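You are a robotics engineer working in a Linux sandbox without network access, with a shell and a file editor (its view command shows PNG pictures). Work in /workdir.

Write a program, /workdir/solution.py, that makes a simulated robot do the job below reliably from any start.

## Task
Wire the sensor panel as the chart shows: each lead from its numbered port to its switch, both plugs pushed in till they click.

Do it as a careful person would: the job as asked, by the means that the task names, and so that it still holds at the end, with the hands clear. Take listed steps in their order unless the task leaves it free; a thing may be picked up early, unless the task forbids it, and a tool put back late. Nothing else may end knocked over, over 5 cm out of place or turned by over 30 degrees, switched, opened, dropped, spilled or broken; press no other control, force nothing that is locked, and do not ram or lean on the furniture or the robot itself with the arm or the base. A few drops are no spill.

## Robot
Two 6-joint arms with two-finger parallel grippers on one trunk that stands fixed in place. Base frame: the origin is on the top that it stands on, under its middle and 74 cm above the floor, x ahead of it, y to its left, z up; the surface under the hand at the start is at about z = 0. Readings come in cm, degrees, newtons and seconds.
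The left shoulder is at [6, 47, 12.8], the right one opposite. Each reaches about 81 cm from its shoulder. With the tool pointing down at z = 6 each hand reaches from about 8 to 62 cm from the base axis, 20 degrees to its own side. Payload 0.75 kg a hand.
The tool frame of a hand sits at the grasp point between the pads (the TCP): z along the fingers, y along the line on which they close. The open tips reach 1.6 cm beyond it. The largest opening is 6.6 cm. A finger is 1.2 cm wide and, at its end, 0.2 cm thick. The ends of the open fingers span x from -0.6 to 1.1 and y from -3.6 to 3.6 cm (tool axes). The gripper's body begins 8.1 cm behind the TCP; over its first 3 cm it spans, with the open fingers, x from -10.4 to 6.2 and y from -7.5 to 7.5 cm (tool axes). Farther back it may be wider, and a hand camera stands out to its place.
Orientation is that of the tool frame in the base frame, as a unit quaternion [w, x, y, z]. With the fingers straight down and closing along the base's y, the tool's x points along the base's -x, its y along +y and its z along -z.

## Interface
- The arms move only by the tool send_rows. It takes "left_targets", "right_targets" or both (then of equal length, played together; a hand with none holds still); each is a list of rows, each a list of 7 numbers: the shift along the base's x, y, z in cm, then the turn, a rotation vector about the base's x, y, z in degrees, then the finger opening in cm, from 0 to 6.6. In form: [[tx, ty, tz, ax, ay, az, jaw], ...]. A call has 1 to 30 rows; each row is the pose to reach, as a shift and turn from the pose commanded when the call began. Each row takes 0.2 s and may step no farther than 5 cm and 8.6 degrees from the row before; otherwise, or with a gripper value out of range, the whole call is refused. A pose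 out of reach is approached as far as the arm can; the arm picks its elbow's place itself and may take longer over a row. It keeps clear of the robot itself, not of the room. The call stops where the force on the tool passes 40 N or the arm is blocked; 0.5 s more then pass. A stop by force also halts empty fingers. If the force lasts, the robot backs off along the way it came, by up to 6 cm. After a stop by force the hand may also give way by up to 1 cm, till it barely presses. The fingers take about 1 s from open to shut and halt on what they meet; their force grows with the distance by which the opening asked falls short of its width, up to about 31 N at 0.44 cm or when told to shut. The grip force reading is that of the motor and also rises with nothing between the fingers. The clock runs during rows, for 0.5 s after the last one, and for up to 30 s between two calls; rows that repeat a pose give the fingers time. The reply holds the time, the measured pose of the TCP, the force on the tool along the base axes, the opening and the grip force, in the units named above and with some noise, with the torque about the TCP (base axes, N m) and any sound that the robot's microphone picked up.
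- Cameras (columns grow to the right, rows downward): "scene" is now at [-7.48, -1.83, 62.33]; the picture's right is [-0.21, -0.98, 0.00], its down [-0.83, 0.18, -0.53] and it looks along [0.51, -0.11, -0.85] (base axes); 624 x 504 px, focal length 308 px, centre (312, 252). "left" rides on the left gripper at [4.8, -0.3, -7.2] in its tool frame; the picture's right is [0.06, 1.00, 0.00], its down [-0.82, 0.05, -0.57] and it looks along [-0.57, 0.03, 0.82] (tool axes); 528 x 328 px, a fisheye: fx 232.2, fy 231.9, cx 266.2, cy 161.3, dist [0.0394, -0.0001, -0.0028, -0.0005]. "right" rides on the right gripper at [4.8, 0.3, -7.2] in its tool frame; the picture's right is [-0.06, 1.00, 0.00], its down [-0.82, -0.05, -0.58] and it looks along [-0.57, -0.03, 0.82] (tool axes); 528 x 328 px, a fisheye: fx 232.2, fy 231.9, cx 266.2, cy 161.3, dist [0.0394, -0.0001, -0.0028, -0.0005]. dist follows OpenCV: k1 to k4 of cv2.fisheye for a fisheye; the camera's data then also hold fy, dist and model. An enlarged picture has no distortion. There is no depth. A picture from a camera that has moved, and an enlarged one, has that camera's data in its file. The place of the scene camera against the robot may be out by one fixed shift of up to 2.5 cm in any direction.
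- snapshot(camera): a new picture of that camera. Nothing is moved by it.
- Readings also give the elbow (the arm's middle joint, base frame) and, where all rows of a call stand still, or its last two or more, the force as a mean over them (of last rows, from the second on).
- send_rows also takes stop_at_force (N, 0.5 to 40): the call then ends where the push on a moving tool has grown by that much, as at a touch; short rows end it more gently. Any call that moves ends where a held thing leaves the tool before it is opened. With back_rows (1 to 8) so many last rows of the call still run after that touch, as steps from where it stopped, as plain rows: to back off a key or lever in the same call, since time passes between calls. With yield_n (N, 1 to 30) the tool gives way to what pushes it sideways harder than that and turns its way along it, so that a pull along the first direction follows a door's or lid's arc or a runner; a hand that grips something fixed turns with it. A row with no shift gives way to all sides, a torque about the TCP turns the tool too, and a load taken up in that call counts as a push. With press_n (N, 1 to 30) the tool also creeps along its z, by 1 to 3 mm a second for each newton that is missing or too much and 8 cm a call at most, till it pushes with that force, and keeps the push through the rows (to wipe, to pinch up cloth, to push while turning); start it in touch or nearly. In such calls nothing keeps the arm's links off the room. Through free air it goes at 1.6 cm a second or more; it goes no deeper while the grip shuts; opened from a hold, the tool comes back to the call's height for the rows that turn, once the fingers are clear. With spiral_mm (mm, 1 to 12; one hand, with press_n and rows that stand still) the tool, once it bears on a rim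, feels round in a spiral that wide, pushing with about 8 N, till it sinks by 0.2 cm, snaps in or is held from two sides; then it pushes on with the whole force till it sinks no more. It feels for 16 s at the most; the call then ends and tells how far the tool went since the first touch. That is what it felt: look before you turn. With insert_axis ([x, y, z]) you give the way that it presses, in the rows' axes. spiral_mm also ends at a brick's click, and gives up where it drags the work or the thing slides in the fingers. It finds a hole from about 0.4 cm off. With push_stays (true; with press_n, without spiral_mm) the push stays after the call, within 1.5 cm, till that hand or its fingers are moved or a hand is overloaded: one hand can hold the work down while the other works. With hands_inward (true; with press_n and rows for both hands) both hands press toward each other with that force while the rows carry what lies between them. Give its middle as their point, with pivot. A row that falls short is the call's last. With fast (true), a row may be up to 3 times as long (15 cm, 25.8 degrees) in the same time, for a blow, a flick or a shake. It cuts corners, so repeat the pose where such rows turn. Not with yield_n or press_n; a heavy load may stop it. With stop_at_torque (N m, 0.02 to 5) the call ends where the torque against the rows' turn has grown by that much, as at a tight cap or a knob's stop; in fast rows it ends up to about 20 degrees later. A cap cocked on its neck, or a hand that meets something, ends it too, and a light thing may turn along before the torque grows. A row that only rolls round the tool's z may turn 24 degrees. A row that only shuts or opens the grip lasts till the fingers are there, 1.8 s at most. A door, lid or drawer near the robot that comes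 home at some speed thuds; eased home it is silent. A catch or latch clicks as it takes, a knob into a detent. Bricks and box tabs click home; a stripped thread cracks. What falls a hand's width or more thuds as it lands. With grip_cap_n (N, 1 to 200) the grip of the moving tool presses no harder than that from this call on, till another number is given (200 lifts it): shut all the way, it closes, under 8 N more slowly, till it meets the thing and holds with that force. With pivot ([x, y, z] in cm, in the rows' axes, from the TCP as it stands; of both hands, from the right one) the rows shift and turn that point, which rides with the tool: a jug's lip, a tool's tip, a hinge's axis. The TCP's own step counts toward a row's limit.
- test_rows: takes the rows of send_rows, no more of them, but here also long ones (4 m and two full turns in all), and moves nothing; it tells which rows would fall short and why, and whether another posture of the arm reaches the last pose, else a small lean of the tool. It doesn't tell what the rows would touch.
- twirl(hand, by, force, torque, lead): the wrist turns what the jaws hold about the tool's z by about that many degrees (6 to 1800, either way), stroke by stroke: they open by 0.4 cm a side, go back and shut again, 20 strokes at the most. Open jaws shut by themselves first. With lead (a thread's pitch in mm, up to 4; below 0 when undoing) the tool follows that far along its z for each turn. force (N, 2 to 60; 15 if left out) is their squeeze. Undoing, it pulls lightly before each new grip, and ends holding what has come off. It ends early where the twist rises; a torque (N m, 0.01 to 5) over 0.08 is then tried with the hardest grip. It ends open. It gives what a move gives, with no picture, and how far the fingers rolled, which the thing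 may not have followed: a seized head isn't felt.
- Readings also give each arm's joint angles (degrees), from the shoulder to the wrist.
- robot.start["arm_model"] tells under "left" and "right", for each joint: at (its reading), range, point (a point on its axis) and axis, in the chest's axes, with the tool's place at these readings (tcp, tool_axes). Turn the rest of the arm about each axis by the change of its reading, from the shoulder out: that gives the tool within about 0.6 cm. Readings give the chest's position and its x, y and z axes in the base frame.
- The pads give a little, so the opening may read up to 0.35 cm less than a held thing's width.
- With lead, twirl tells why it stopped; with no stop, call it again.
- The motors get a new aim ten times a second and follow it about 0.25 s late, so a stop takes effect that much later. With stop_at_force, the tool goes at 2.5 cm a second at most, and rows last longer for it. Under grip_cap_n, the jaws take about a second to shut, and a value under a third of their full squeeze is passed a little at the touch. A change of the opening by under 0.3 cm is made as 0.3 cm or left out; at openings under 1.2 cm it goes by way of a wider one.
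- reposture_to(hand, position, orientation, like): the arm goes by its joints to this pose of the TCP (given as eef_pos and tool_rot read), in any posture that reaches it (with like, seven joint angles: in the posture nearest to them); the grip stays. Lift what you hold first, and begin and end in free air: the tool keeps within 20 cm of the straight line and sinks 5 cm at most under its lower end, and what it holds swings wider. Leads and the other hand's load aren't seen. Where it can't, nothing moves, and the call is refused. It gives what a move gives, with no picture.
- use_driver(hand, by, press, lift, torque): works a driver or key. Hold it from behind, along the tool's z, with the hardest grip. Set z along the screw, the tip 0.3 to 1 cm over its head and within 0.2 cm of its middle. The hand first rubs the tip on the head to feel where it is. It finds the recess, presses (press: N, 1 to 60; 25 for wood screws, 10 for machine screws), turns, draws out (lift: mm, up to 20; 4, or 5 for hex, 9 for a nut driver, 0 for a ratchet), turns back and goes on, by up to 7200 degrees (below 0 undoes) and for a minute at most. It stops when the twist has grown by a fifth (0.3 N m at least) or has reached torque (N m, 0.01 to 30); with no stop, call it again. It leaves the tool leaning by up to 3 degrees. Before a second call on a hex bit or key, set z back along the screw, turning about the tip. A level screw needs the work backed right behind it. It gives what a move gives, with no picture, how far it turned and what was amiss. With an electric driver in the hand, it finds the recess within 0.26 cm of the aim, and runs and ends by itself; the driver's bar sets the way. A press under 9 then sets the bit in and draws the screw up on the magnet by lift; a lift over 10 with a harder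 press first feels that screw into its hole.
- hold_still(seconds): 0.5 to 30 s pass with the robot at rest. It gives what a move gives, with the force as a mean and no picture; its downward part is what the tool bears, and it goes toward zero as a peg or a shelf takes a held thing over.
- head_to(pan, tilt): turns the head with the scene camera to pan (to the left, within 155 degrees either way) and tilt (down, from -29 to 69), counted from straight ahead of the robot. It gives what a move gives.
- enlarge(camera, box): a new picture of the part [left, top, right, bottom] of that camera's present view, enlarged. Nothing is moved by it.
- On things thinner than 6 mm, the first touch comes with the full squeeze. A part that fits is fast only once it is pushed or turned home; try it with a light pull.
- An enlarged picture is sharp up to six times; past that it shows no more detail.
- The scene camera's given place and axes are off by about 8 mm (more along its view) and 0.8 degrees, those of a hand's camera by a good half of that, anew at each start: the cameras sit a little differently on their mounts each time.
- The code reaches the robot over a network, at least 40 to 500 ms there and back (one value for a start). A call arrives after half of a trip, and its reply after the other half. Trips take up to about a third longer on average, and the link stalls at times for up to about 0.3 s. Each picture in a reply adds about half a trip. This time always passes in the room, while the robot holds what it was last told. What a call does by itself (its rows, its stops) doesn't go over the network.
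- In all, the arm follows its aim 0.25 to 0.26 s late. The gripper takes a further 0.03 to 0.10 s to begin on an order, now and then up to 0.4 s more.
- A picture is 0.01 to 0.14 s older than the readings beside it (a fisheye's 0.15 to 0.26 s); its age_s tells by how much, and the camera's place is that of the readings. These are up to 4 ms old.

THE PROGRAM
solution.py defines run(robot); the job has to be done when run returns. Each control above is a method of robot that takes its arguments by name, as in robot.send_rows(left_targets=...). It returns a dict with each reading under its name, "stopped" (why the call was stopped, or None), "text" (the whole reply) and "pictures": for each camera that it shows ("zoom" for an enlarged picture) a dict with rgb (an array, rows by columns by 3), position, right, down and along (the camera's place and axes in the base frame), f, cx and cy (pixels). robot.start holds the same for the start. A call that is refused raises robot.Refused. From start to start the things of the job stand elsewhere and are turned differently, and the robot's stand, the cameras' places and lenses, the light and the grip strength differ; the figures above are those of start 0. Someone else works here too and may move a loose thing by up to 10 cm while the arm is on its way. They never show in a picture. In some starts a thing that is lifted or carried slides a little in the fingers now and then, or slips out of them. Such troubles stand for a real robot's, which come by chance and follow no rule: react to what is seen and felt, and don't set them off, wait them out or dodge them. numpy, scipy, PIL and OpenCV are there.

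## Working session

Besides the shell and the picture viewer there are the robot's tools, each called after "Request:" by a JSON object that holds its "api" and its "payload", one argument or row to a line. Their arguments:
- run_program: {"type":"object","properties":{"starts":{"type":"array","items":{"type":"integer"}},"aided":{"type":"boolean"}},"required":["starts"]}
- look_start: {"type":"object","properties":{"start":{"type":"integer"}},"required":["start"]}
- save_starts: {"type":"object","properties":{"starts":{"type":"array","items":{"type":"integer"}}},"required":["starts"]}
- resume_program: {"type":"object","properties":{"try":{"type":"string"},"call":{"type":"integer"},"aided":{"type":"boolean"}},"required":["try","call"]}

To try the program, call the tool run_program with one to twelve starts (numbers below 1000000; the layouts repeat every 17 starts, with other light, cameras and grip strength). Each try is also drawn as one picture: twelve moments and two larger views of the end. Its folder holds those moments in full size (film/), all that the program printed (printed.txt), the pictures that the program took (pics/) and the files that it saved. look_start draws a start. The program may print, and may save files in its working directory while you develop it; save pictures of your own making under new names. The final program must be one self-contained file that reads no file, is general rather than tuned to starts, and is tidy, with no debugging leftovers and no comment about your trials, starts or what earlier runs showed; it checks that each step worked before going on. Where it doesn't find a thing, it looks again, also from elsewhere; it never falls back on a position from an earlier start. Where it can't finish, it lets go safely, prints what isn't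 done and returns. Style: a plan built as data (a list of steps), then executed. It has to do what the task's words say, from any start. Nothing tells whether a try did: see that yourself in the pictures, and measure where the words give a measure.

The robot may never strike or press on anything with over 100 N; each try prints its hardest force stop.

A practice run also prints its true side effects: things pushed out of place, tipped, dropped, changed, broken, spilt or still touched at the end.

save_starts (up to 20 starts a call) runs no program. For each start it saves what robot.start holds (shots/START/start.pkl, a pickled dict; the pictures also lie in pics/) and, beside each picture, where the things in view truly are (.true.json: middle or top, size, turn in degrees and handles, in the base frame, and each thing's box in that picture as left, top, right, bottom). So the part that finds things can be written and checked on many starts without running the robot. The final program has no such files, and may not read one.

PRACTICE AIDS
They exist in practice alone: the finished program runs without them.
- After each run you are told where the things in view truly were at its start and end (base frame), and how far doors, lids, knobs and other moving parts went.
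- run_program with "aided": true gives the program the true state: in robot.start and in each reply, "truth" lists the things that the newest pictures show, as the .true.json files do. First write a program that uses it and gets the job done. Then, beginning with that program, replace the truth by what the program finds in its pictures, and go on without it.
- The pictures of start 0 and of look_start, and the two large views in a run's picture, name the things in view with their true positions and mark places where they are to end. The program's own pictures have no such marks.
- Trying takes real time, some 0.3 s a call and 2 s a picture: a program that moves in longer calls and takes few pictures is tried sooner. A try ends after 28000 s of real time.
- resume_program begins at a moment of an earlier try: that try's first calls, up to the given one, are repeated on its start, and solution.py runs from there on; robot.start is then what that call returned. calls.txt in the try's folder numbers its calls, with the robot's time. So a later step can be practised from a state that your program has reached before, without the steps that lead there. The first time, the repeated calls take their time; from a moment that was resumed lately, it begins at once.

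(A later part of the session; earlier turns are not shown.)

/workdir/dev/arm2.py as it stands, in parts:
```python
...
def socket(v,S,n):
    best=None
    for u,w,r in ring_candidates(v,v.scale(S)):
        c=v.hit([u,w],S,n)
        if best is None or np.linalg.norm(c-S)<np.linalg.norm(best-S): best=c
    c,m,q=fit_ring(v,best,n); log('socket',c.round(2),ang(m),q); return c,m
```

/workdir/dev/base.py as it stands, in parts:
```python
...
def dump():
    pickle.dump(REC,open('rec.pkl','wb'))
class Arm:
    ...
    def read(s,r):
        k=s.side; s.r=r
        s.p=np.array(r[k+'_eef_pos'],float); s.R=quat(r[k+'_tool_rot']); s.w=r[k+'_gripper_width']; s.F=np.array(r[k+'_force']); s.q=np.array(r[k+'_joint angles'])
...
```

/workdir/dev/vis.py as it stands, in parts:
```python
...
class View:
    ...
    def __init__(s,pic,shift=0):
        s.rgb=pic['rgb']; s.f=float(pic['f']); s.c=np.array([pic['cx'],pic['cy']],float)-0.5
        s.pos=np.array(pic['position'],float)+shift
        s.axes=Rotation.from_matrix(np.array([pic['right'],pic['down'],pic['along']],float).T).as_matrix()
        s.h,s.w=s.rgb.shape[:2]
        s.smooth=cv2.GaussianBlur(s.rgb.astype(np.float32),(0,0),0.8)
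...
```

View /workdir/v/a.png

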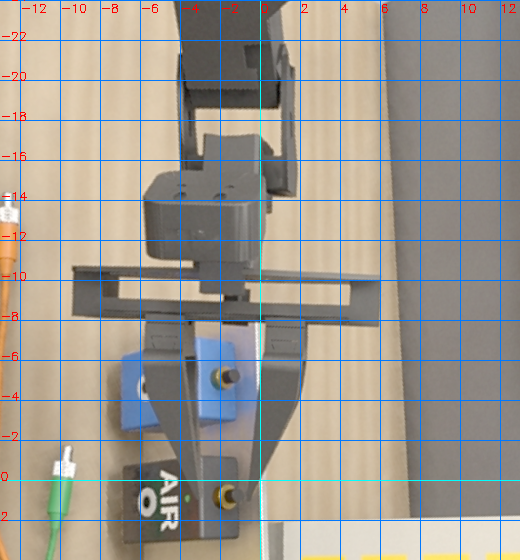

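```bash
mkdir -p /workdir/src; cd /workdir; cat > src/a_geom.py <<'E'
"""Wire the sensor panel as its chart shows.

The head camera reads the chart and finds sockets and plugs; each hand's own
camera then guides the grasp and the way into the socket. Lengths are in cm,
angles in degrees, forces in N.
"""
from dataclasses import dataclass
from itertools import product

import cv2
import numpy as np
from scipy import ndimage
from scipy.optimize import least_squares, linear_sum_assignment
from scipy.spatial.transform import Rotation

UP = np.array([0.0, 0.0, 1.0])


class Trouble(Exception):
    """An attempt went wrong in a way that a fresh look may mend."""


# ---------------------------------------------------------------- geometry

def unit(v):
    v = np.asarray(v, float)
    return v / np.linalg.norm(v, axis=-1, keepdims=True)


def length(v):
    return float(np.linalg.norm(v))


def wrap(angle):
    return (angle + 180) % 360 - 180


def turn(vector):
    return Rotation.from_rotvec(np.asarray(vector, float), degrees=True).as_matrix()


def turn_vector(R):
    return Rotation.from_matrix(R).as_rotvec(degrees=True)


def about(axis, angle):
    c, s = np.cos(np.radians(angle)), np.sin(np.radians(angle))
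    i, j = (axis + 1) % 3, (axis + 2) % 3
    R = np.eye(3)
    R[i, i], R[i, j], R[j, i], R[j, j] = c, -s, s, c
    return R


def level(heading):
    a = np.radians(heading)
    return np.stack([np.cos(a), np.sin(a), 0 * a], -1)


def heading_of(d):
    return float(np.degrees(np.arctan2(d[1], d[0])))


def pitch_of(d):
    return float(np.degrees(np.arcsin(d[2])))


def across(d):
    """The level direction to the left of d, and the one above it."""
    left = unit(np.cross(UP, d))
    return left, np.cross(d, left)


def aligning(a, b):
    """The shortest turn that takes direction a to direction b."""
    axis = np.cross(a, b)
    return turn(axis * np.degrees(np.arctan2(length(axis), a @ b)) / max(length(axis), 1e-9))


def tool(heading, lean, roll=0.0):
    """Fingers down, leaning toward the heading and rolled about it."""
    return about(2, heading) @ about(0, roll) @ about(1, 180 - lean)


def tool_angles(R):
    """Heading, lean and roll of an orientation; the inverse of tool()."""
    heading = np.degrees(np.arctan2(-R[0, 1], R[1, 1]))
    return np.array([heading, 180 - np.degrees(np.arctan2(-R[2, 0], R[2, 2])) % 360, pitch_of(R[:, 1])])


def box_corners(low, high):
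    return np.array(list(product(*zip(low, high))), float)


E
cat > src/c_vision.py <<'E'
# ---------------------------------------------------------------- pictures

HUES = {"orange": 25, "yellow": 51, "green": 129, "blue": 217, "purple": 277}


class View:
    """A distortion-free picture with its camera."""

    def __init__(self, picture, shift=0.0):
        self.rgb = picture["rgb"]
        self.f = float(picture["f"])
        self.centre = np.array([picture["cx"], picture["cy"]], float) - 0.5
        self.position = np.array(picture["position"], float) + shift
        axes = np.array([picture["right"], picture["down"], picture["along"]], float).T
        self.axes = Rotation.from_matrix(axes).as_matrix()
        self.size = np.array(self.rgb.shape[1::-1])
        self.smooth = cv2.GaussianBlur(self.rgb.astype(np.float32), (0, 0), 0.8)
        self.hsv = cv2.cvtColor(self.smooth / 255, cv2.COLOR_RGB2HSV)

    def pixel(self, points):
        local = (np.asarray(points) - self.position) @ self.axes
        return self.centre + self.f * local[..., :2] / np.maximum(local[..., 2:], 0.1)

    def ray(self, uv):
        n = (np.asarray(uv, float) - self.centre) / self.f
        return unit(np.concatenate([n, np.ones_like(n[..., :1])], -1) @ self.axes.T)

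    def hit(self, uv, point, normal=UP):
        """Where the rays of these pixels meet a plane."""
        ray = self.ray(uv)
        return self.position + ray * (((point - self.position) @ normal) / (ray @ normal))[..., None]

    def scale(self, points):
        """Pixels to the cm at these points."""
        return self.f / ((np.asarray(points) - self.position) @ self.axes[:, 2])

    def inside(self, uv, margin=2):
        return np.all((uv > margin) & (uv < self.size - 1 - margin), -1)

    def mask(self, colour):
        hue, saturation, value = np.moveaxis(self.hsv, -1, 0)
        spread, least = {"orange": (11, 0.57), "yellow": (11, 0.52)}.get(colour, (28, 0.3))
        return (np.abs(wrap(hue - HUES[colour])) < spread) & (saturation > least) & (value > 0.13)


def sample(image, uv):
    """The image at an array of sub-pixel places."""
    flat = np.asarray(uv, np.float32).reshape(-1, 2)
    grid = np.concatenate([flat, np.zeros((-len(flat) % 512, 2), np.float32)]).reshape(-1, 512, 2)
    out = cv2.remap(image, grid, None, cv2.INTER_LINEAR, borderMode=cv2.BORDER_REPLICATE)
    return out.reshape((-1,) + image.shape[2:])[:len(flat)].reshape(uv.shape[:-1] + image.shape[2:])


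def disc(diameter):
    return cv2.getStructuringElement(cv2.MORPH_ELLIPSE, (int(diameter) | 1,) * 2)


def depth_in(mask):
    return cv2.distanceTransform(mask.astype(np.uint8), cv2.DIST_L2, 5)


def distance_field(mask):
    """A function from pixels to their signed distance from the mask's border."""
    field = np.where(mask, 0.5 - depth_in(mask), depth_in(~mask) - 0.5).astype(np.float32)
    field = cv2.GaussianBlur(np.clip(field, -999, 999), (0, 0), 0.8)
    return lambda uv: ndimage.map_coordinates(field, uv.T[::-1], order=1, mode="nearest")


def find_edges(view, points, tangents, reach):
    """The strongest edge beside each model point: pixel, edge, normal, strength."""
    uv = view.pixel(points)
    along = unit(view.pixel(points + 0.01 * tangents) - uv)
    normal = along[:, ::-1] * [1, -1]
    t = np.arange(-reach, reach + 0.01, 0.5)
    line = uv[:, None] + t[:, None] * normal[:, None]
    profile = sum(sample(view.smooth, line + k * along[:, None]) for k in (-1, 0, 1)) / 3
    slope = np.linalg.norm(profile[:, 2:] - profile[:, :-2], axis=-1)
    best = np.clip(np.argmax(slope * np.exp(-0.5 * (t[1:-1] / reach) ** 2), 1), 1, slope.shape[1] - 2)
    a, b, c = (slope[np.arange(len(uv)), best + k] for k in (-1, 0, 1))
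    offset = t[best + 1] + 0.5 * np.clip(0.5 * (a - c) / np.minimum(a - 2 * b + c, -1e-6), -1, 1)
    return uv, uv + offset[:, None] * normal, normal, b


# ---------------------------------------------------------------- plugs

# Along a plug, from the joint of its coloured body and its metal collar.
RADIUS, BODY, CONE, COLLAR, TIP, GRIP = 0.7, 2.43, 0.965, 1.12, 2.22, -1.3
OUTLINE = 999


@dataclass
class Plug:
    origin: np.ndarray
    axis: np.ndarray
    score: float = 0.0

    def at(self, s):
        return self.origin + np.multiply.outer(s, self.axis)


def plug_edges(held):
    """Rows of (bounds the colour, place along the axis, radius, angle from the camera's side)."""
    span = np.linspace
    near, far = span(-60, 60, 13), np.r_[span(95, 122, 5), span(-122, -95, 5)]
    side = np.r_[span(-2.35, -2.05, 4), span(-0.25, -0.1, 2)] if held else span(-2.35, -0.15, 12)
    t = span(0.35, 0.9, 6)
    cone = -BODY - t * CONE, 0.508 - 0.178 * t
    parts = [(1, side, RADIUS, OUTLINE), (1, side, RADIUS, -OUTLINE), (1, *cone, OUTLINE), (1, *cone, -OUTLINE),
             (1, 0, 0.687, span(-70, 70, 21)), (1, 0.068 - BODY, RADIUS, far),
             (1, -BODY - CONE, 0.33, np.r_[span(100, 118, 3), span(-118, -100, 3)]),
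             (0, 0.068 - BODY, RADIUS, near), (0, -BODY, 0.665, near), (0, -BODY, 0.508, near),
             (0, -BODY - CONE, 0.33, near[::2]), (0, 0.994, 0.74, near), (0, 2.1, 0.383, span(-55, 55, 9))]
    return np.vstack([np.column_stack(np.broadcast_arrays(*part)) for part in parts])


def plug_points(camera, plug, edges):
    """The model's edge points and their tangents, as seen from the camera."""
    _, s, radius, angle = edges.T
    toward = camera - plug.origin
    toward = toward - (toward @ plug.axis) * plug.axis
    limb = np.abs(angle) == OUTLINE
    a = np.where(limb, np.sign(angle) * np.arccos(np.minimum(radius / length(toward), 1)), np.radians(angle))
    out = np.outer(np.cos(a), unit(toward)) + np.outer(np.sin(a), np.cross(plug.axis, unit(toward)))
    return plug.at(s) + radius[:, None] * out, np.where(limb[:, None], plug.axis, np.cross(plug.axis, out))


def fit_plug(view, colour, guess, held=False):
    """A plug's pose from a close view: first by its colour's border, then by all its edges."""
    edges = plug_edges(held)
    border = edges[:, 0] > 0
    distance = distance_field(view.mask(colour))
    left, above = across(guess.axis)

    def pose(x):
        return Plug(guess.origin + x[:3], unit(guess.axis + x[3] * left + x[4] * above))

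    def pixels(x, rows=edges):
        return view.pixel(plug_points(view.position, pose(x), rows)[0])

    def off_border(x):
        uv = pixels(x, edges[border])
        return np.r_[distance(uv) * view.inside(uv), x[4] / np.radians(8), 0.3 * x[:3]]

    coarse = np.zeros(5)
    for cm in (0.3, 0.08, 0):
        coarse = least_squares(off_border, coarse, loss="cauchy", f_scale=max(cm * view.scale(guess.origin), 1),
                               x_scale=[1, 1, 1, 0.3, 0.3], max_nfev=25).x
    fits = []
    for tilt in np.radians([0, -2, 2, -4, 4]):
        x = coarse + [0, 0, 0, 0, tilt]
        for reach in (3, 2, 2):
            uv, edge, normal, strength = find_edges(view, *plug_points(view.position, pose(x), edges), reach)
            weight = np.clip(strength / np.where(border, 8, 4), 0, 1) * view.inside(uv)
            miss = np.sum((uv - edge) * normal, 1)
            J = np.stack([np.sum((pixels(x + 1e-4 * k) - uv) * normal, 1) / 1e-4 for k in np.eye(5)], 1)
            step = np.zeros(5)
            for _ in range(5):
                w = weight / (1 + ((miss + J @ step) / 0.5) ** 2)
                step = -np.linalg.solve(J.T @ (w[:, None] * J) + np.eye(5), J.T @ (w * miss))
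            x, miss = x + step, miss + J @ step
        fits.append(pose(x))
        fits[-1].score = float(np.mean(weight / (1 + (miss / 0.6) ** 2)))
    return max(fits, key=lambda plug: plug.score)


def lying_plugs(view, colour, allowed, height=RADIUS):
    """Plugs of a colour that lie level where allowed(points) holds, best first."""
    mask = view.mask(colour)
    thick = depth_in(mask)
    v, u = np.nonzero(thick > 1)
    seeds = view.hit(np.c_[u, v], height * UP)
    seeds = seeds[(thick[v, u] > 0.36 * view.scale(seeds)) & (view.scale(seeds) > 0) & allowed(seeds)]
    if not len(seeds):
        return []
    seeds = seeds[np.unique(np.round(seeds[:, :2] / 0.3), axis=0, return_index=True)[1]]
    seeds = seeds[::len(seeds) // 400 + 1]
    paint = cv2.GaussianBlur(mask.astype(np.float32), (0, 0), 0.6)
    metal = np.clip((0.45 - view.hsv[..., 1]) / 0.3, 0, 1).astype(np.float32) * (1 - paint)
    # Probes: along the axis, beside it, toward the camera, weight of colour, weight of metal.
    probes = np.array([(s, side, 0, 1, 0) for s in (-2.3, -1.8, -1.3, -0.8, -0.3) for side in (-0.48, 0, 0.48)]
                      + [(s, side, 0, -1, 0) for s in (-3.2, -2.2, -1.2, -0.2) for side in (-0.98, 0.98)]
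                      + [(s, 0, 0, 1, 0) for s in (-2.8, -3.2, -3.7, -4.2)]
                      + [(s, side, 0.6, -1.5, 0.7) for s in (0.25, 0.8) for side in (-0.4, 0, 0.4)]
                      + [(1.6, 0, 0.35, -2, 0.5), (-0.2, 0, 0.7, 2, 0)])

    def score(middles, headings):
        axis = level(headings)
        side = unit(np.cross(axis, view.position - middles))
        points = (middles[:, None] + (probes[:, :1] - GRIP) * axis[:, None] + probes[:, 1:2] * side[:, None]
                  + probes[:, 2:3] * np.cross(side, axis)[:, None])
        uv = view.pixel(points)
        total = sample(paint, uv) @ probes[:, 3] + sample(metal, uv) @ probes[:, 4]
        return total / np.maximum(probes[:, 3:], 0).sum() * view.inside(uv[:, 7])

    headings = np.arange(-180, 180, 15.0)
    scores = score(np.repeat(seeds, len(headings), 0), np.tile(headings, len(seeds))).reshape(len(seeds), -1)
    steps = np.array(list(product((-1, 0, 1), repeat=3)))
    plugs = []
    while len(plugs) < 4 and scores.max() > 0.3:
        i, j = np.unravel_index(np.argmax(scores), scores.shape)
        middle, heading = seeds[i], headings[j]
        for size in (0.2, 0.15, 0.1, 0.05):
            middles, turned = middle + steps * [size, size, 0], heading + 35 * size * steps[:, 2]
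            near = score(middles, turned)
            best = near > near.max() - 0.01
            middle, heading = middles[best].mean(0), turned[best].mean()
        plugs.append(Plug(middle - GRIP * level(heading), level(heading), float(near.max())))
        scores[np.linalg.norm(seeds - seeds[i], axis=1) < 2.2] = 0
    return sorted(plugs, key=lambda plug: -plug.score)


# ---------------------------------------------------------------- sockets

RING, HOLE, SOCKET_HEIGHT = 0.9365, 0.42, 5.0


def find_holes(view, point):
    """Pixels of dark round holes in pale rings, about as far away as the point."""
    scale = view.scale(point)
    grey = view.smooth.max(-1)
    around = cv2.morphologyEx(grey, cv2.MORPH_CLOSE, disc(1.3 * scale))
    holes = []
    for share in (0.35, 0.5, 0.65):
        dark = (grey < share * around).astype(np.uint8)
        for contour in cv2.findContours(dark, cv2.RETR_EXTERNAL, cv2.CHAIN_APPROX_NONE)[0]:
            if len(contour) < 10:
                continue
            centre, sides, _ = cv2.fitEllipse(contour)
            small, large = sorted(sides)
            if (0.5 < large / (2 * HOLE * scale) < 1.5 and small > 0.4 * large
                    and abs(cv2.contourArea(contour) / (np.pi * small * large / 4) - 1) < 0.08
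                    and all(length(centre - other) > large / 2 for other in holes)):
                holes.append(np.array(centre))
    return np.reshape(holes, (-1, 2))


def ringed(view, centres, normal):
    """Whether a grey ring lies round each of these places on the panel's face."""
    left, above = across(normal)
    a = np.radians(np.arange(0, 360, 20))[:, None]
    uv = view.pixel(centres[:, None] + 0.7 * (np.cos(a) * left + np.sin(a) * above))
    colours = sample(view.smooth, uv)
    hole = sample(view.smooth, view.pixel(centres)).max(-1)[:, None]
    pale = (colours.min(-1) > 0.55 * colours.max(-1)) & (colours.max(-1) > 1.3 * hole)
    return pale.mean(1) > 0.75


def fit_ring(view, centre, normal, tilt_spread, arc=(0, 360)):
    """Centre and normal of a socket's ring from its outer edge, and the share of it that was seen."""
    left, above = across(normal)
    a = np.radians(np.arange(*arc, 5.0))[:, None]

    def ring(x):
        m = unit(normal + x[3] * left + x[4] * above)
        u, v = across(m)
        return centre + x[:3] + RING * (np.cos(a) * u + np.sin(a) * v), np.cos(a) * v - np.sin(a) * u, m

    x = np.zeros(5)
    for cm in (0.2, 0.08, 0):
        reach = max(cm * view.scale(centre), 2.5)
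        uv, edge, outward, strength = find_edges(view, *ring(x)[:2], reach)
        weight = np.clip(strength / 5, 0, 1) * view.inside(uv)
        fit = least_squares(lambda y: np.r_[weight * np.sum((view.pixel(ring(y)[0]) - edge) * outward, 1),
                                            0.3 * y[3:] / np.radians(tilt_spread)],
                            x, loss="cauchy", f_scale=max(reach / 6, 0.4))
        x = fit.x
    return centre + x[:3], ring(x)[2], float(np.mean((np.abs(fit.fun[:-2]) < 0.8) & (weight > 0.3)))


def find_sockets(views, near):
    """The row of sockets from left to right, the view that shows each, and the way into them."""
    found = []
    for view in views:
        centres = view.hit(find_holes(view, near), SOCKET_HEIGHT * UP)
        if len(centres):
            found += [(c, view) for c in centres[ringed(view, centres, level(0))]]
    points = np.reshape([c for c, _ in found], (-1, 3))
    rows = [np.abs((points - a) @ across(unit(b - a))[0]) < 0.4
            for a, b in product(points, points) if b[1] - a[1] > 15]
    if not rows:
        raise Trouble("no row of sockets in view")
    row = max(rows, key=np.sum)
    sockets = []
    for centre, view in sorted((f for f, ok in zip(found, row) if ok), key=lambda f: -f[0][1]):
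        whole = view.inside(view.pixel(centre + box_corners([0, -3, 0], [0, 3, 4]))).all()
        if whole and not (sockets and length(centre - sockets[-1][0]) < 1.5):
            sockets.append((centre, view))
    slope = np.polyfit(points[row, 1], points[row, 0], 1)[0]
    return sockets, unit([1, -slope, 0])


# ---------------------------------------------------------------- reading

def glyph(patch):
    """The print on a plain patch, cut to its bounds and scaled, to compare by dot product."""
    ink = np.linalg.norm(patch - np.median(patch, (0, 1)), axis=-1)
    ink = np.clip(ink / np.percentile(ink, 97), 0, 1)
    labels, count = ndimage.label(ink > 0.55)
    middle = np.unique(labels[int(0.4 * len(ink)):int(0.6 * len(ink))])
    edge = np.unique(np.r_[labels[0], labels[-1], labels[:, 0], labels[:, -1], 0])
    v, u = np.nonzero(np.isin(labels, np.setdiff1d(middle, edge)))
    if len(v) < 10:
        raise Trouble("a label can't be read")
    cut = cv2.resize(ink[v.min():v.max() + 1, u.min():u.max() + 1].astype(np.float32), (64, 24))
    cut = cv2.GaussianBlur(cut, (0, 0), 1.2).ravel()
    return unit(cut - cut.mean())


def socket_label(view, centre, normal):
    """Whether a socket is a port of the yellow hub, and the print above it."""
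    left = across(normal)[0]

    def patch(half_width):
        u, v = np.meshgrid(np.arange(half_width, -half_width, -0.04), np.arange(3.8, 1.05, -0.04))
        return view.pixel(centre + u[..., None] * left + v[..., None] * UP)

    port = sample(view.mask("yellow").astype(np.float32), patch(1.4)).mean() > 0.5
    return port, glyph(sample(view.rgb.astype(np.float32), patch(1.4 if port else 2.75)))


def plates(view, mask, scale, least_width, most_width):
    """Printed rectangles in a mask from top to bottom, each as (middle pixel, glyph)."""
    out = []
    for contour in cv2.findContours(mask.astype(np.uint8), cv2.RETR_LIST, cv2.CHAIN_APPROX_SIMPLE)[0]:
        if not 8 < cv2.contourArea(contour) / scale ** 2 < 150:
            continue
        filled = cv2.drawContours(np.zeros(mask.shape, np.uint8), [contour], 0, 1, -1)
        v, u = np.nonzero(cv2.morphologyEx(filled, cv2.MORPH_OPEN, np.ones((int(2.6 * scale) | 1, 3))))
        if not len(v) or not 0.5 < mask[v, u].mean() < 0.95:
            continue
        corners = np.array([(u[k], v[k]) for k in (np.argmin(u + v), np.argmax(u - v), np.argmax(u + v), np.argmin(u - v))], np.float32)
        if not least_width < length(corners[1] - corners[0]) / scale < most_width or np.ptp(v) > 7.5 * scale:
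            continue
        frame = np.float32([[-2, -3], [121, -3], [121, 62], [-2, 62]])
        patch = cv2.warpPerspective(view.rgb.astype(np.float32), cv2.getPerspectiveTransform(corners, frame), (120, 60))
        out.append((corners.mean(0), patch))
    return sorted(out, key=lambda plate: plate[0][1])


def read_chart(view, near):
    """The chart's rows as (colour, port's glyph, switch's glyph)."""
    scale = view.scale(near)
    masks = {colour: view.mask(colour).astype(np.float32) for colour in HUES}
    grey = view.smooth.max(-1)
    dark = (grey < 0.55 * cv2.morphologyEx(grey, cv2.MORPH_CLOSE, np.ones((int(7 * scale), 1)))) & (view.hsv[..., 1] < 0.5)
    ports, switches = plates(view, masks["yellow"] > 0, scale, 3, 8), plates(view, dark, scale, 7, 14)
    rows = []
    for colour, mask in masks.items():
        lines = [(sample(mask, np.linspace(a[0], b[0], 40)[7:30]).mean(), a[1], b[1])
                 for a, b in product(ports, switches) if b[0][0] - a[0][0] > 15 * scale]
        share, port, switch = max(lines, key=lambda line: line[0], default=(0, None, None))
        if share > 0.7:
            rows.append((colour, glyph(port), glyph(switch)))
    if not rows or len(rows) < min(len(ports), len(switches)):
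        raise Trouble("the chart can't be read")
    return rows


def match_labels(printed, labels):
    """For each printed glyph the key of the label that looks like it."""
    keys = list(labels)
    if len(keys) < len(printed):
        raise Trouble("not all sockets were found")
    likeness = np.array(printed) @ np.array([labels[k] for k in keys]).T
    rows, columns = linear_sum_assignment(-likeness)
    DBG(likeness)
    if likeness[rows, columns].min() < 0.5:
        raise Trouble("the chart's labels don't match the panel's")
    return [keys[c] for c in columns]


E
cat > src/dev.py <<'E'
import pickle, glob, json
np.set_printoptions(precision=2,suppress=True,linewidth=200)
def draw(view,pts,col=(255,0,255),im=None,k=1):
    if im is None: im=cv2.resize(view.rgb,None,fx=k,fy=k,interpolation=cv2.INTER_CUBIC)
    for p in np.reshape(pts,(-1,2)): cv2.circle(im,tuple(np.round(((p+.5)*k-.5)*8).astype(int).tolist()),10,col,-1,cv2.LINE_AA,3)
    return im
def save(n,im): cv2.imwrite(n,np.ascontiguousarray(im[...,::-1]))
LAST=[]
def DBG(*a): LAST.append(a)
E
cat > src/all.py <<'E'
import glob as _g
for _f in sorted(_g.glob('/workdir/src/[a-z]_*.py'))+['/workdir/src/dev.py']: exec(compile(open(_f).read(),_f,'exec'))
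E
cat > dev/t_s.py <<'E'
exec(open('/workdir/src/all.py').read())
import time
for i in range(17):
  try:
    R=pickle.load(open(f'data/s{i}.pkl','rb')); v=View(R['whole']['pic'])
    n,lab,st,c=cv2.connectedComponentsWithStats(cv2.morphologyEx(v.mask('yellow').astype(np.uint8),cv2.MORPH_OPEN,np.ones((3,3))))
    hub=v.hit(c[1+np.argmax(st[1:,4])],7*UP)
    S,n=find_sockets([View(R[t]['pic']) for t in('pl','pr')],hub); P=np.array([s for s,_ in S])
    print(i,len(S),round(heading_of(n),1),P[0],np.diff(-P@across(n)[0]).round(1),end=' ')
    labs=[socket_label(w,s,n) for s,w in S]
    rows=read_chart(View(R['chart']['pic']),hub+[18,0,12]); LAST.clear()
    a=match_labels([r[1] for r in rows],{k:l[1] for k,l in enumerate(labs) if l[0]}); b=match_labels([r[2] for r in rows],{k:l[1] for k,l in enumerate(labs) if not l[0]})
    print(a,b,[(np.sort(l[0],1)[:,-1].min().round(2).item(),np.diff(np.sort(l[0],1)[:,-2:]).min().round(2).item()) for l in LAST])
  except Trouble as e: print(e)
E
python3 dev/t_s.py
```

```text
0 10 -0.2 [38.61 15.86  5.  ] [7.9 8.4 3.3 3.4 6.7 3.3 8.4 7.4 7.4] the chart can't be read
1 10 -0.0 [44.96 29.1   5.  ] [8.  8.4 3.4 3.4 6.7 3.3 8.3 7.3 7.3] the chart can't be read
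2 10 -0.7 [38.99 12.96  5.  ] [7.9 8.4 3.4 3.4 6.7 3.4 8.4 7.4 7.4] the chart can't be read
3 10 1.0 [40.39 26.88  5.  ] [8.  8.5 3.4 3.4 6.7 3.4 8.4 7.4 7.5] the chart can't be read
4 10 0.9 [44.01 26.34  5.  ] [8.  8.4 3.4 3.4 6.8 3.4 8.6 7.6 7.6] the chart can't be read
5 10 -0.2 [43.17 29.16  5.  ] [7.7 8.2 3.3 3.3 6.5 3.3 8.2 7.2 7.2] the chart can't be read
6 10 -1.4 [40.77 34.58  5.  ] [8.1 8.5 3.4 3.4 6.8 3.4 8.4 7.4 7.4] the chart can't be read
7 10 -0.4 [39.63 17.82  5.  ] [7.8 8.3 3.3 3.3 6.7 3.3 8.3 7.4 7.4] the chart can't be read
8 10 -0.7 [36.87 14.16  5.  ] [7.8 8.3 3.3 3.3 6.6 3.3 8.2 7.2 7.2] the chart can't be read
9 10 0.5 [33.12 25.85  5.  ] [8.1 8.6 3.4 3.4 6.9 3.4 8.6 7.6 7.6] the chart can't be read
10 10 -0.0 [43.29 26.66  5.  ] [8.1 8.6 3.4 3.4 6.8 3.4 8.5 7.5 7.5] the chart can't be read
11 10 -0.4 [44.25 18.53  5.  ] [7.8 8.3 3.3 3.3 6.6 3.3 8.3 7.3 7.3] the chart can't be read
12 10 1.0 [42.88 25.87  5.  ] [7.9 8.4 3.4 3.4 6.8 3.4 8.5 7.6 7.6] the chart can't be read
13 10 -0.1 [43.09 22.78  5.  ] [7.7 8.2 3.3 3.3 6.6 3.3 8.3 7.4 7.4] the chart can't be read
14 10 0.6 [34.8  23.29  5.  ] [8.1 8.6 3.4 3.4 6.8 3.4 8.5 7.4 7.4] the chart can't be read
15 10 0.1 [43.26 22.61  5.  ] [7.8 8.3 3.3 3.3 6.7 3.3 8.4 7.4 7.4] the chart can't be read
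16 10 0.8 [42.62 29.86  5.  ] [7.9 8.4 3.4 3.3 6.8 3.4 8.4 7.4 7.5] the chart can't be read
```

```bash
cd /workdir; cat > dev/t_c.py <<'E'
exec(open('/workdir/src/all.py').read())
ims=[]
for i in (0,12,14):
    R=pickle.load(open(f'data/s{i}.pkl','rb')); v=View(R['whole']['pic'])
    n,lab,st,c=cv2.connectedComponentsWithStats(cv2.morphologyEx(v.mask('yellow').astype(np.uint8),cv2.MORPH_OPEN,np.ones((3,3))))
    hub=v.hit(c[1+np.argmax(st[1:,4])],7*UP); view=View(R['chart']['pic']); scale=view.scale(hub+[18,0,12])
    grey = view.smooth.max(-1)
    dark = (grey < 0.55 * cv2.morphologyEx(grey, cv2.MORPH_CLOSE, np.ones((int(7 * scale), 1)))) & (view.hsv[..., 1] < 0.5)
    im=view.rgb.copy(); im[dark]=(255,0,0); im[view.mask('yellow')]=(0,255,255); ims.append(im)
    print(scale,[p[0] for p in plates(view,dark,scale,7,14)],[p[0] for p in plates(view,view.mask('yellow'),scale,3,8)])
save('v/a.png',np.hstack(ims))
E
python3 dev/t_c.py
```

```text
7.756011619751595 [array([470.25, 187.25], dtype=float32), array([461.75, 228.5 ], dtype=float32), array([454.25, 266.75], dtype=float32), array([446.5 , 303.25], dtype=float32), array([439.75, 338.  ], dtype=float32)] []
7.851994148965565 [array([513., 198.], dtype=float32), array([499.  , 279.75], dtype=float32), array([492.75, 317.  ], dtype=float32), array([486.5 , 353.25], dtype=float32)] []
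7.6864511341392925 [array([383.5, 181.5], dtype=float32), array([384.25, 221.  ], dtype=float32), array([385.75, 258.25], dtype=float32), array([386.5, 293. ], dtype=float32), array([387.5, 326. ], dtype=float32)] [array([135., 212.], dtype=float32), array([144.25, 253.25], dtype=float32)]
```

View /workdir/v/a.png

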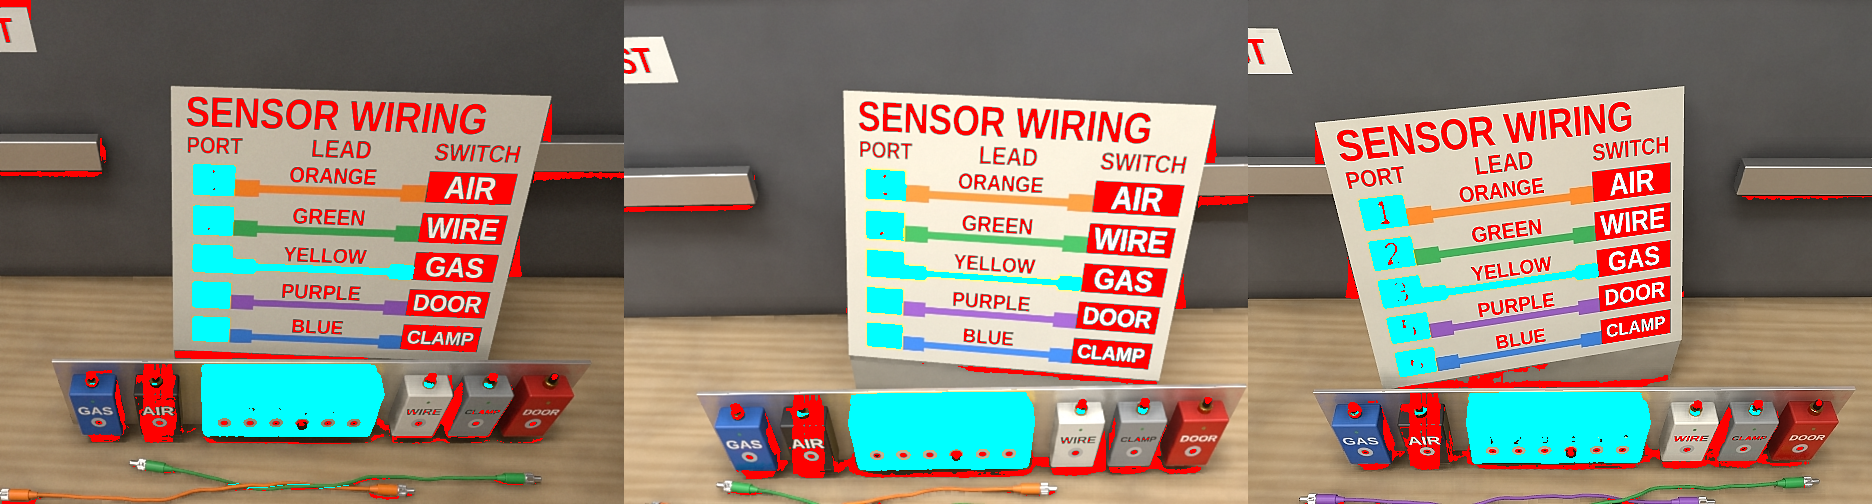

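```bash
cd /workdir; python3 - <<'E'
s=open('src/c_vision.py').read()
s=s.replace("if not len(v) or not 0.5 < mask[v, u].mean() < 0.95:","if not len(v) or mask[v, u].mean() < 0.5:")
s=s.replace("    for contour in cv2.findContours(mask.astype(np.uint8), cv2.RETR_LIST, cv2.CHAIN_APPROX_SIMPLE)[0]:\n","    whole = cv2.morphologyEx(mask.astype(np.uint8), cv2.MORPH_CLOSE, np.ones((1, int(0.8 * scale) | 1)))\n    for contour in cv2.findContours(whole, cv2.RETR_LIST, cv2.CHAIN_APPROX_SIMPLE)[0]:\n")
s=s.replace("grey < 0.55 * cv2.morph","grey < 0.62 * cv2.morph")
open('src/c_vision.py','w').write(s)
E
python3 dev/t_s.py | cut -d']' -f3-
```

```text
 the chart can't be read
 the chart can't be read
 the chart can't be read
 the chart can't be read
 the chart can't be read
 the chart can't be read
 the chart can't be read
 the chart can't be read
 the chart can't be read
 the chart can't be read
 the chart can't be read
 the chart can't be read
 the chart can't be read
 the chart can't be read
 the chart can't be read
 the chart can't be read
 the chart can't be read
```

```bash
cd /workdir; python3 - <<'E'
s=open('src/c_vision.py').read()
s=s.replace("""    for colour, mask in masks.items():
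        lines = [(sample(mask, np""","""    for colour, mask in masks.items():
        band = cv2.dilate(mask, np.ones((int(2.4 * scale) | 1, 1)))
        lines = [(sample(band, np""")
open('src/c_vision.py','w').write(s)
E
python3 dev/t_s.py | cut -d']' -f3-
```

```text
 [2, 4, 3, 6, 5] [1, 0, 7, 8, 9] [(0.95, 0.24), (0.73, 0.47)]
 [2, 4, 3, 6, 5] [1, 0, 7, 8, 9] [(0.89, 0.19), (0.9, 0.63)]
 a label can't be read
 [2, 4, 3, 6, 5] [1, 0, 7, 8, 9] [(0.8, 0.2), (0.9, 0.64)]
 a label can't be read
 a label can't be read
 [2, 4, 3, 6, 5] [1, 0, 7, 8, 9] [(0.91, 0.23), (0.9, 0.71)]
 a label can't be read
 the chart's labels don't match the panel's
 a label can't be read
 [2, 4, 3, 6, 5] [1, 0, 7, 8, 9] [(0.94, 0.22), (0.85, 0.62)]
 a label can't be read
 a label can't be read
 [2, 4, 3, 6, 5] [1, 0, 7, 8, 9] [(0.93, 0.25), (0.91, 0.63)]
 [2, 4, 3, 6, 5] [1, 0, 7, 8, 9] [(0.81, 0.18), (0.84, 0.67)]
 [2, 4, 3, 6, 5] [1, 0, 7, 8, 9] [(0.89, 0.23), (0.91, 0.67)]
 [2, 4, 3, 6, 5] [1, 0, 7, 8, 9] [(0.97, 0.23), (0.61, 0.47)]
```

```bash
cd /workdir; cat > dev/t_c.py <<'E'
exec(open('/workdir/src/all.py').read())
ims=[]; g0=glyph
def glyph(p):
    try: g=g0(p); g=(g.reshape(24,64)/g.max()*128+127).clip(0,255)
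    except Trouble: g=np.zeros((24,64))
    row.append(np.vstack([cv2.resize(p,(96,48)),np.repeat(cv2.resize(g,(96,24))[...,None],3,2)])); return np.ones(3)
for i in (0,2,4,5,7,8,9,11,12,16):
    R=pickle.load(open(f'data/s{i}.pkl','rb')); v=View(R['whole']['pic']); row=[]
    n,lab,st,c=cv2.connectedComponentsWithStats(cv2.morphologyEx(v.mask('yellow').astype(np.uint8),cv2.MORPH_OPEN,np.ones((3,3))))
    hub=v.hit(c[1+np.argmax(st[1:,4])],7*UP)
    S,n=find_sockets([View(R[t]['pic']) for t in('pl','pr')],hub); labs=[socket_label(w,s,n) for s,w in S]
    try: rows=read_chart(View(R['chart']['pic']),hub+[18,0,12])
    except Trouble: pass
    ims.append(np.hstack(row+[row[0]*0]*(20-len(row))))
save('v/a.png',np.vstack(ims).astype(np.uint8))
E
python3 dev/t_c.py
```

```text
(no output)
```

View /workdir/v/a.png

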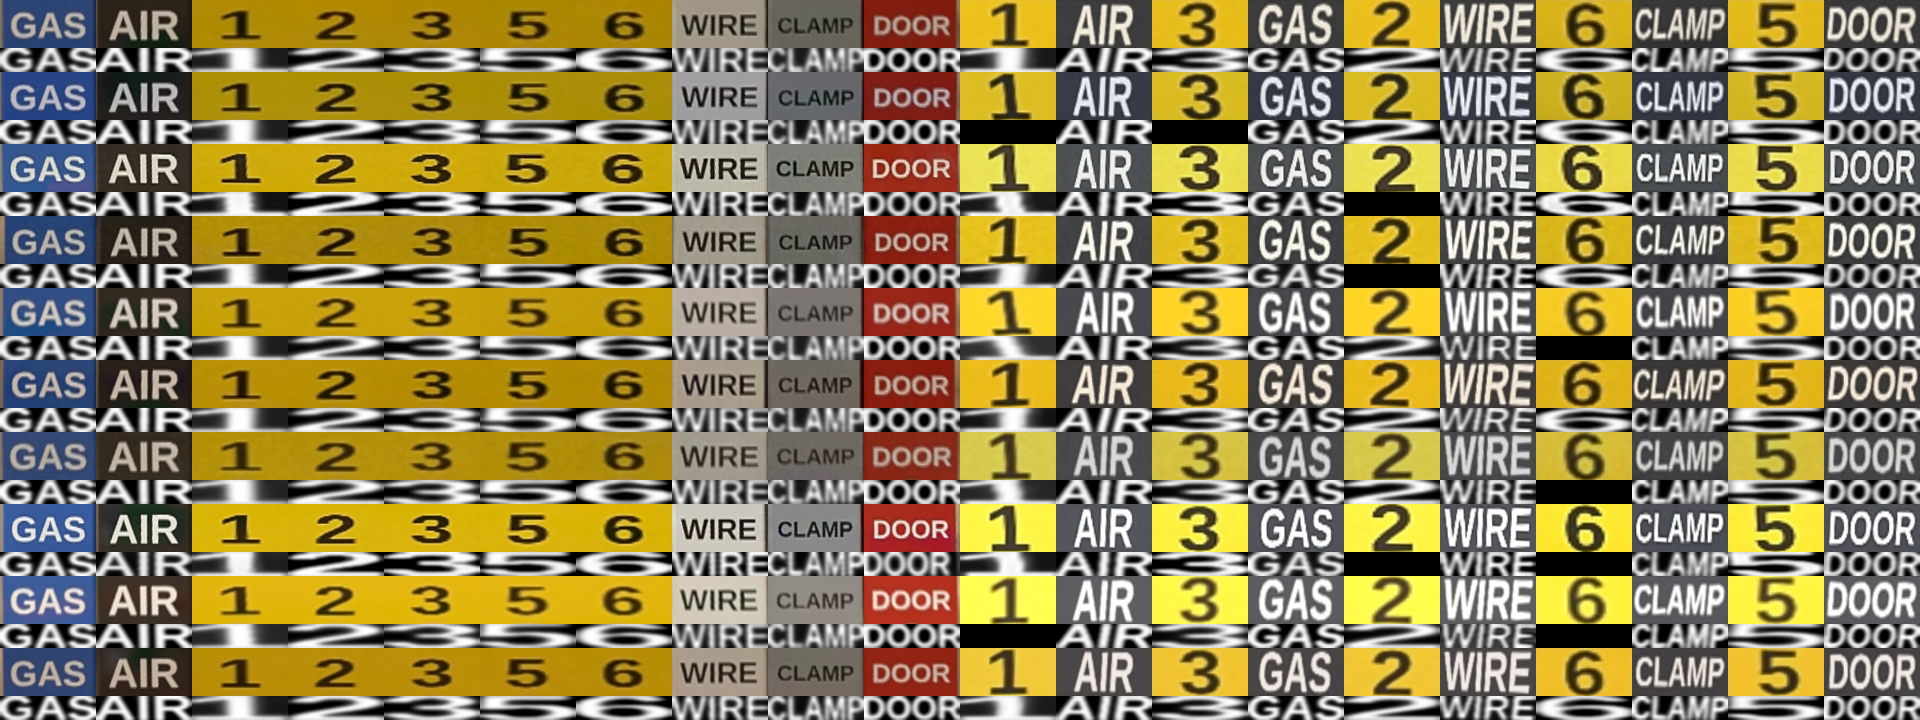

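```bash
cd /workdir; python3 - <<'E'
s=open('src/c_vision.py').read()
a=s.index('def glyph(patch)'); b=s.index('def socket_label')
s=s[:a]+'''def glyph(patch):
    """The print on a plain patch, cut to its bounds, at a few slants; compared by dot product."""
    ink = np.linalg.norm(patch - np.median(patch, (0, 1)), axis=-1)
    ink = np.clip(ink / np.percentile(ink, 97), 0, 1).astype(np.float32)
    labels = ndimage.label(ink > 0.55)[0]
    middle = np.unique(labels[int(0.4 * len(ink)):int(0.6 * len(ink))])
    v, u = np.nonzero(np.isin(labels, np.setdiff1d(middle, np.r_[labels[:, 0], labels[:, -1], 0])))
    if len(v) < 10:
        raise Trouble("a label can't be read")
    forms = []
    for slant in (-0.12, -0.06, 0, 0.06, 0.12):
        upright = u - slant * v
        x, y = np.meshgrid(np.linspace(upright.min(), upright.max(), 64), np.linspace(v.min(), v.max(), 24))
        form = cv2.GaussianBlur(sample(ink, np.stack([x + slant * y, y], -1)), (0, 0), 1.2).ravel()
        forms.append(unit(form - form.mean()))
    return np.array(forms)


'''+s[b:]
s=s.replace("likeness = np.array(printed) @ np.array([labels[k] for k in keys]).T","likeness = np.array([[(forms @ labels[key].T).max() for key in keys] for forms in printed])")
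s=s.replace("frame = np.float32([[-2, -3], [121, -3], [121, 62], [-2, 62]])","frame = np.float32([[-1, -1], [120, -1], [120, 60], [-1, 60]])")
open('src/c_vision.py','w').write(s)
E
python3 dev/t_s.py | cut -d']' -f3-
```

```text
 [2, 4, 3, 6, 5] [1, 0, 7, 8, 9] [(0.94, 0.19), (0.81, 0.55)]
 [2, 4, 3, 6, 5] [1, 0, 7, 8, 9] [(0.98, 0.23), (0.94, 0.61)]
 [2, 4, 3, 6, 5] [1, 0, 7, 8, 9] [(0.97, 0.22), (0.92, 0.65)]
 [2, 4, 3, 6, 5] [1, 0, 7, 8, 9] [(0.98, 0.21), (0.85, 0.57)]
 [2, 4, 3, 6, 5] [1, 0, 7, 8, 9] [(0.97, 0.22), (0.95, 0.68)]
 [2, 4, 3, 6, 5] [1, 0, 7, 8, 9] [(0.97, 0.24), (0.92, 0.66)]
 [2, 4, 3, 6, 5] [1, 0, 7, 8, 9] [(0.95, 0.22), (0.92, 0.68)]
 [2, 4, 3, 6, 5] [1, 0, 7, 8, 9] [(0.96, 0.2), (0.95, 0.6)]
 [2, 4, 3, 6, 5] [1, 0, 7, 8, 9] [(0.97, 0.25), (0.72, 0.49)]
 [2, 4, 3, 6, 5] [1, 0, 7, 8, 9] [(0.96, 0.21), (0.92, 0.6)]
 [2, 4, 3, 6, 5] [1, 0, 7, 8, 9] [(0.97, 0.16), (0.94, 0.65)]
 the chart's labels don't match the panel's
 [2, 4, 3, 6, 5] [1, 0, 7, 8, 9] [(0.96, 0.21), (0.91, 0.62)]
 [2, 4, 3, 6, 5] [1, 0, 7, 8, 9] [(0.97, 0.21), (0.93, 0.63)]
 [2, 4, 3, 6, 5] [1, 0, 7, 8, 9] [(0.95, 0.24), (0.84, 0.56)]
 [2, 4, 3, 6, 5] [1, 0, 7, 8, 9] [(0.96, 0.19), (0.9, 0.63)]
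 [2, 4, 3, 6, 5] [1, 0, 7, 8, 9] [(0.96, 0.18), (0.86, 0.67)]
```

```bash
cd /workdir; python3 - <<'E'
s=open('src/c_vision.py').read()
s=s.replace("""    v, u = np.nonzero(np.isin(labels, np.setdiff1d(middle, np.r_[labels[:, 0], labels[:, -1], 0])))
""","""    rim = np.r_[0, labels[:, 0], labels[:, -1], np.intersect1d(labels[:3], labels[-3:])]
    v, u = np.nonzero(np.isin(labels, np.setdiff1d(middle, rim)))
""")
s=s.replace("patch(1.4 if port else 2.75)","patch(1.4 if port else 2.7)")
open('src/c_vision.py','w').write(s)
E
python3 dev/t_s.py | cut -d']' -f5- | tr '\n' ' '
cat > dev/t_pl.py <<'E'
exec(open('/workdir/src/all.py').read())
import time
out={}
for i in range(17):
    R=pickle.load(open(f'data/s{i}.pkl','rb')); v=View(R['whole']['pic'])
    n,lab,st,c=cv2.connectedComponentsWithStats(cv2.morphologyEx(v.mask('yellow').astype(np.uint8),cv2.MORPH_OPEN,np.ones((3,3))))
    hub=v.hit(c[1+np.argmax(st[1:,4])],7*UP)
    S,n=find_sockets([View(R[t]['pic']) for t in('pl','pr')],hub); P=np.array([s for s,_ in S]); l=across(n)[0]
    ok=lambda p:((p-P[0])@n<-1)|((p-P[0])@l>6)|((p-P[-1])@l<-6)
    V=[View(R[t]['pic']) for t in('tl','tr')]; line=''; t0=time.time(); E=[]; bad=0; out[i]=dict(P=P,n=n,plugs={})
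    for col in HUES:
        pl=sorted([p for w in V for p in lying_plugs(w,col,lambda p:ok(p)&((p-P[0])@n<8))],key=lambda p:-p.score); keep=[]
        for p in pl:
            if all(length(p.origin-k.origin)>3 for k in keep): keep.append(p)
        T=[np.array(t['centre']) for t in R['whole']['truth'] if t['name']==col+' plug']
        bad=max([bad]+[p.score for p in keep[2:]]); keep=sorted(keep[:2],key=lambda p:-p.origin[1]); out[i]['plugs'][col]=[(p.origin,p.axis) for p in keep]
        for p in keep: E.append(min((p.at(-.6)-t for t in T),key=length)); line+=f" {col[0]}{-(p.at(GRIP)-P[0])@n:.1f}/{heading_of(p.axis):.0f}"+('' if p.score>.65 else f'({p.score:.2f})')
    E=np.array(E); print(i,line,'| err',E.mean(0)[:2].round(1),np.abs(E-E.mean(0)).max().round(1),'false %.2f'%bad,'%.1fs'%(time.time()-t0))
pickle.dump(out,open('data/layouts.pkl','wb'))
E
echo; python3 dev/t_pl.py
```

```text
 [(0.94, 0.19), (0.84, 0.57)]  [(0.98, 0.23), (0.94, 0.62)]  [(0.97, 0.22), (0.93, 0.67)]  [(0.98, 0.21), (0.88, 0.6)]  [(0.97, 0.22), (0.96, 0.67)]  [(0.97, 0.24), (0.92, 0.65)]   [(0.96, 0.2), (0.95, 0.61)]  [(0.97, 0.25), (0.77, 0.55)]  [(0.96, 0.21), (0.91, 0.59)]  [(0.97, 0.16), (0.95, 0.65)]   [(0.96, 0.21), (0.92, 0.62)]  [(0.97, 0.21), (0.94, 0.62)]  [(0.95, 0.24), (0.79, 0.51)]  [(0.96, 0.19), (0.89, 0.62)]  [(0.96, 0.18), (0.88, 0.65)] 
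0  o8.3/88 o7.4/-94 y25.2/83 y30.6/-97 g4.0/79 g5.6/-91 b18.9/88 b20.3/-91 p12.2/85 p15.4/-93 | err [-0.7  1.2] 0.6 false 0.66 0.1s
1  o4.2/100 o1.5/-84 y28.7/95 y26.1/-86 g4.5/87 g6.3/-91 b18.8/100 b9.3/-77 p6.4/95 p0.6/-85 | err [ 0.7 -0.6] 0.7 false 0.73 0.1s
2  o7.5/80 o24.2/-141 y20.5/80 y28.5/-101 g6.6/91 g4.6/-88 b20.0/102 b10.1/-80 p15.5/89 p14.8/-90 | err [-0.6 -1.7] 0.5 false 0.66 0.1s
3  o12.0/85 o1.9/-62 y25.7/90 y27.5/-92 g1.6/93 g11.4/-109 b18.3/107 b18.0/-101 p12.2/57 p2.2/-63 | err [1.4 1.7] 0.6 false 0.65 0.1s
4  o4.5/93 o3.4/-87 y20.4/89 y22.3/-93 g1.2/85 g7.4/-91 b21.7/88 b24.4/-92 p11.5/85 p15.8/-94 | err [-0.1  1.1] 0.5 false 0.67 0.1s
5  o19.6/95 o16.0/-86 y25.8/94 y21.6/-85 g8.8/84 g5.4/-94 b16.4/85 b19.8/-92 p4.2/72 p13.0/-92 | err [-0.6  0.2] 1.3 false 0.70 0.1s
6  o6.6/78 o16.3/-108 y25.5/85 y28.6/-95 g5.8/92 g3.7/-88 b20.8/83 b25.3/-97 p13.4/85 p13.0/-93 | err [ 0.7 -0.1] 0.8 false 0.75 0.1s
7  o15.9/91 o15.9/-90 y29.2/98 y24.0/-83 g5.2/91 g3.9/-86 b20.6/94 b17.8/-86 p2.0/87 p3.0/-90 | err [ 0.3 -1.6] 0.7 false 0.55 0.1s
8  o16.2/90 o15.3/-88 y24.9/93 y23.0/-87 g3.4/85 g7.3/-93 b10.5/89 b10.3/-89 p5.0/83 p4.5/-96 | err [-2.4 -0.1] 1.0 false 0.55 0.1s
9  o19.7/97 o15.2/-84 y24.2/91 y24.4/-88 g13.4/101 g6.7/-79 b20.3/99 b13.6/-81 p14.1/90 p3.1/-84 | err [-1.3  0.5] 0.4 false 0.68 0.1s
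10  o16.9/91 o17.0/-88 y27.6/95 y24.9/-87 g0.8/82 g5.7/-95 b20.3/87 b22.6/-92 p12.0/87 p14.4/-92 | err [-1.3  1.5] 0.2 false 0.69 0.1s
11  o13.1/87 o8.5/-64 y18.3/83 y24.9/-97 g6.7/90 g7.5/-94 b19.6/94 b14.8/-83 p11.7/97 p5.0/-81 | err [ 0.1 -0.6] 1.1 false 0.60 0.1s
12  o5.0/84 o2.5/-92 y25.1/-113(0.52) y27.5/-93 g1.6/80 g6.2/-95 b18.8/94 b15.1/-83 p13.7/93 p11.9/-86 | err [-1.2  0.6] 2.1 false 0.67 0.1s
13  o4.3/91 o4.3/-90 y20.9/88 y23.2/-93 g6.3/83 g1.6/-83 b17.5/88 b18.1/-89 p12.7/90 p12.9/-89 | err [-1.  -1.6] 1.1 false 0.58 0.1s
14  o15.0/93 o14.7/-89 y28.5/95 y23.5/-84 g6.7/94 g2.5/-86 b19.5/93 b17.7/-87 p4.6/90 p5.5/-91 | err [0.6 3.1] 0.5 false 0.68 0.1s
15  o6.4/71 o6.9/-78 y23.3/85 y27.2/-93 g-1.5/83 g2.5/-93 b3.2/69 b12.4/-101 p3.4/85 p7.5/-94 | err [-0.9 -1.8] 0.8 false 0.56 0.1s
16  o3.6/89 o4.5/-89 y24.4/86 y28.0/-94 g8.0/91 g7.4/-87 b21.1/95 b16.9/-83 p14.5/89 p14.6/-88 | err [-1.3 -0. ] 0.6 false 0.70 0.1s
```

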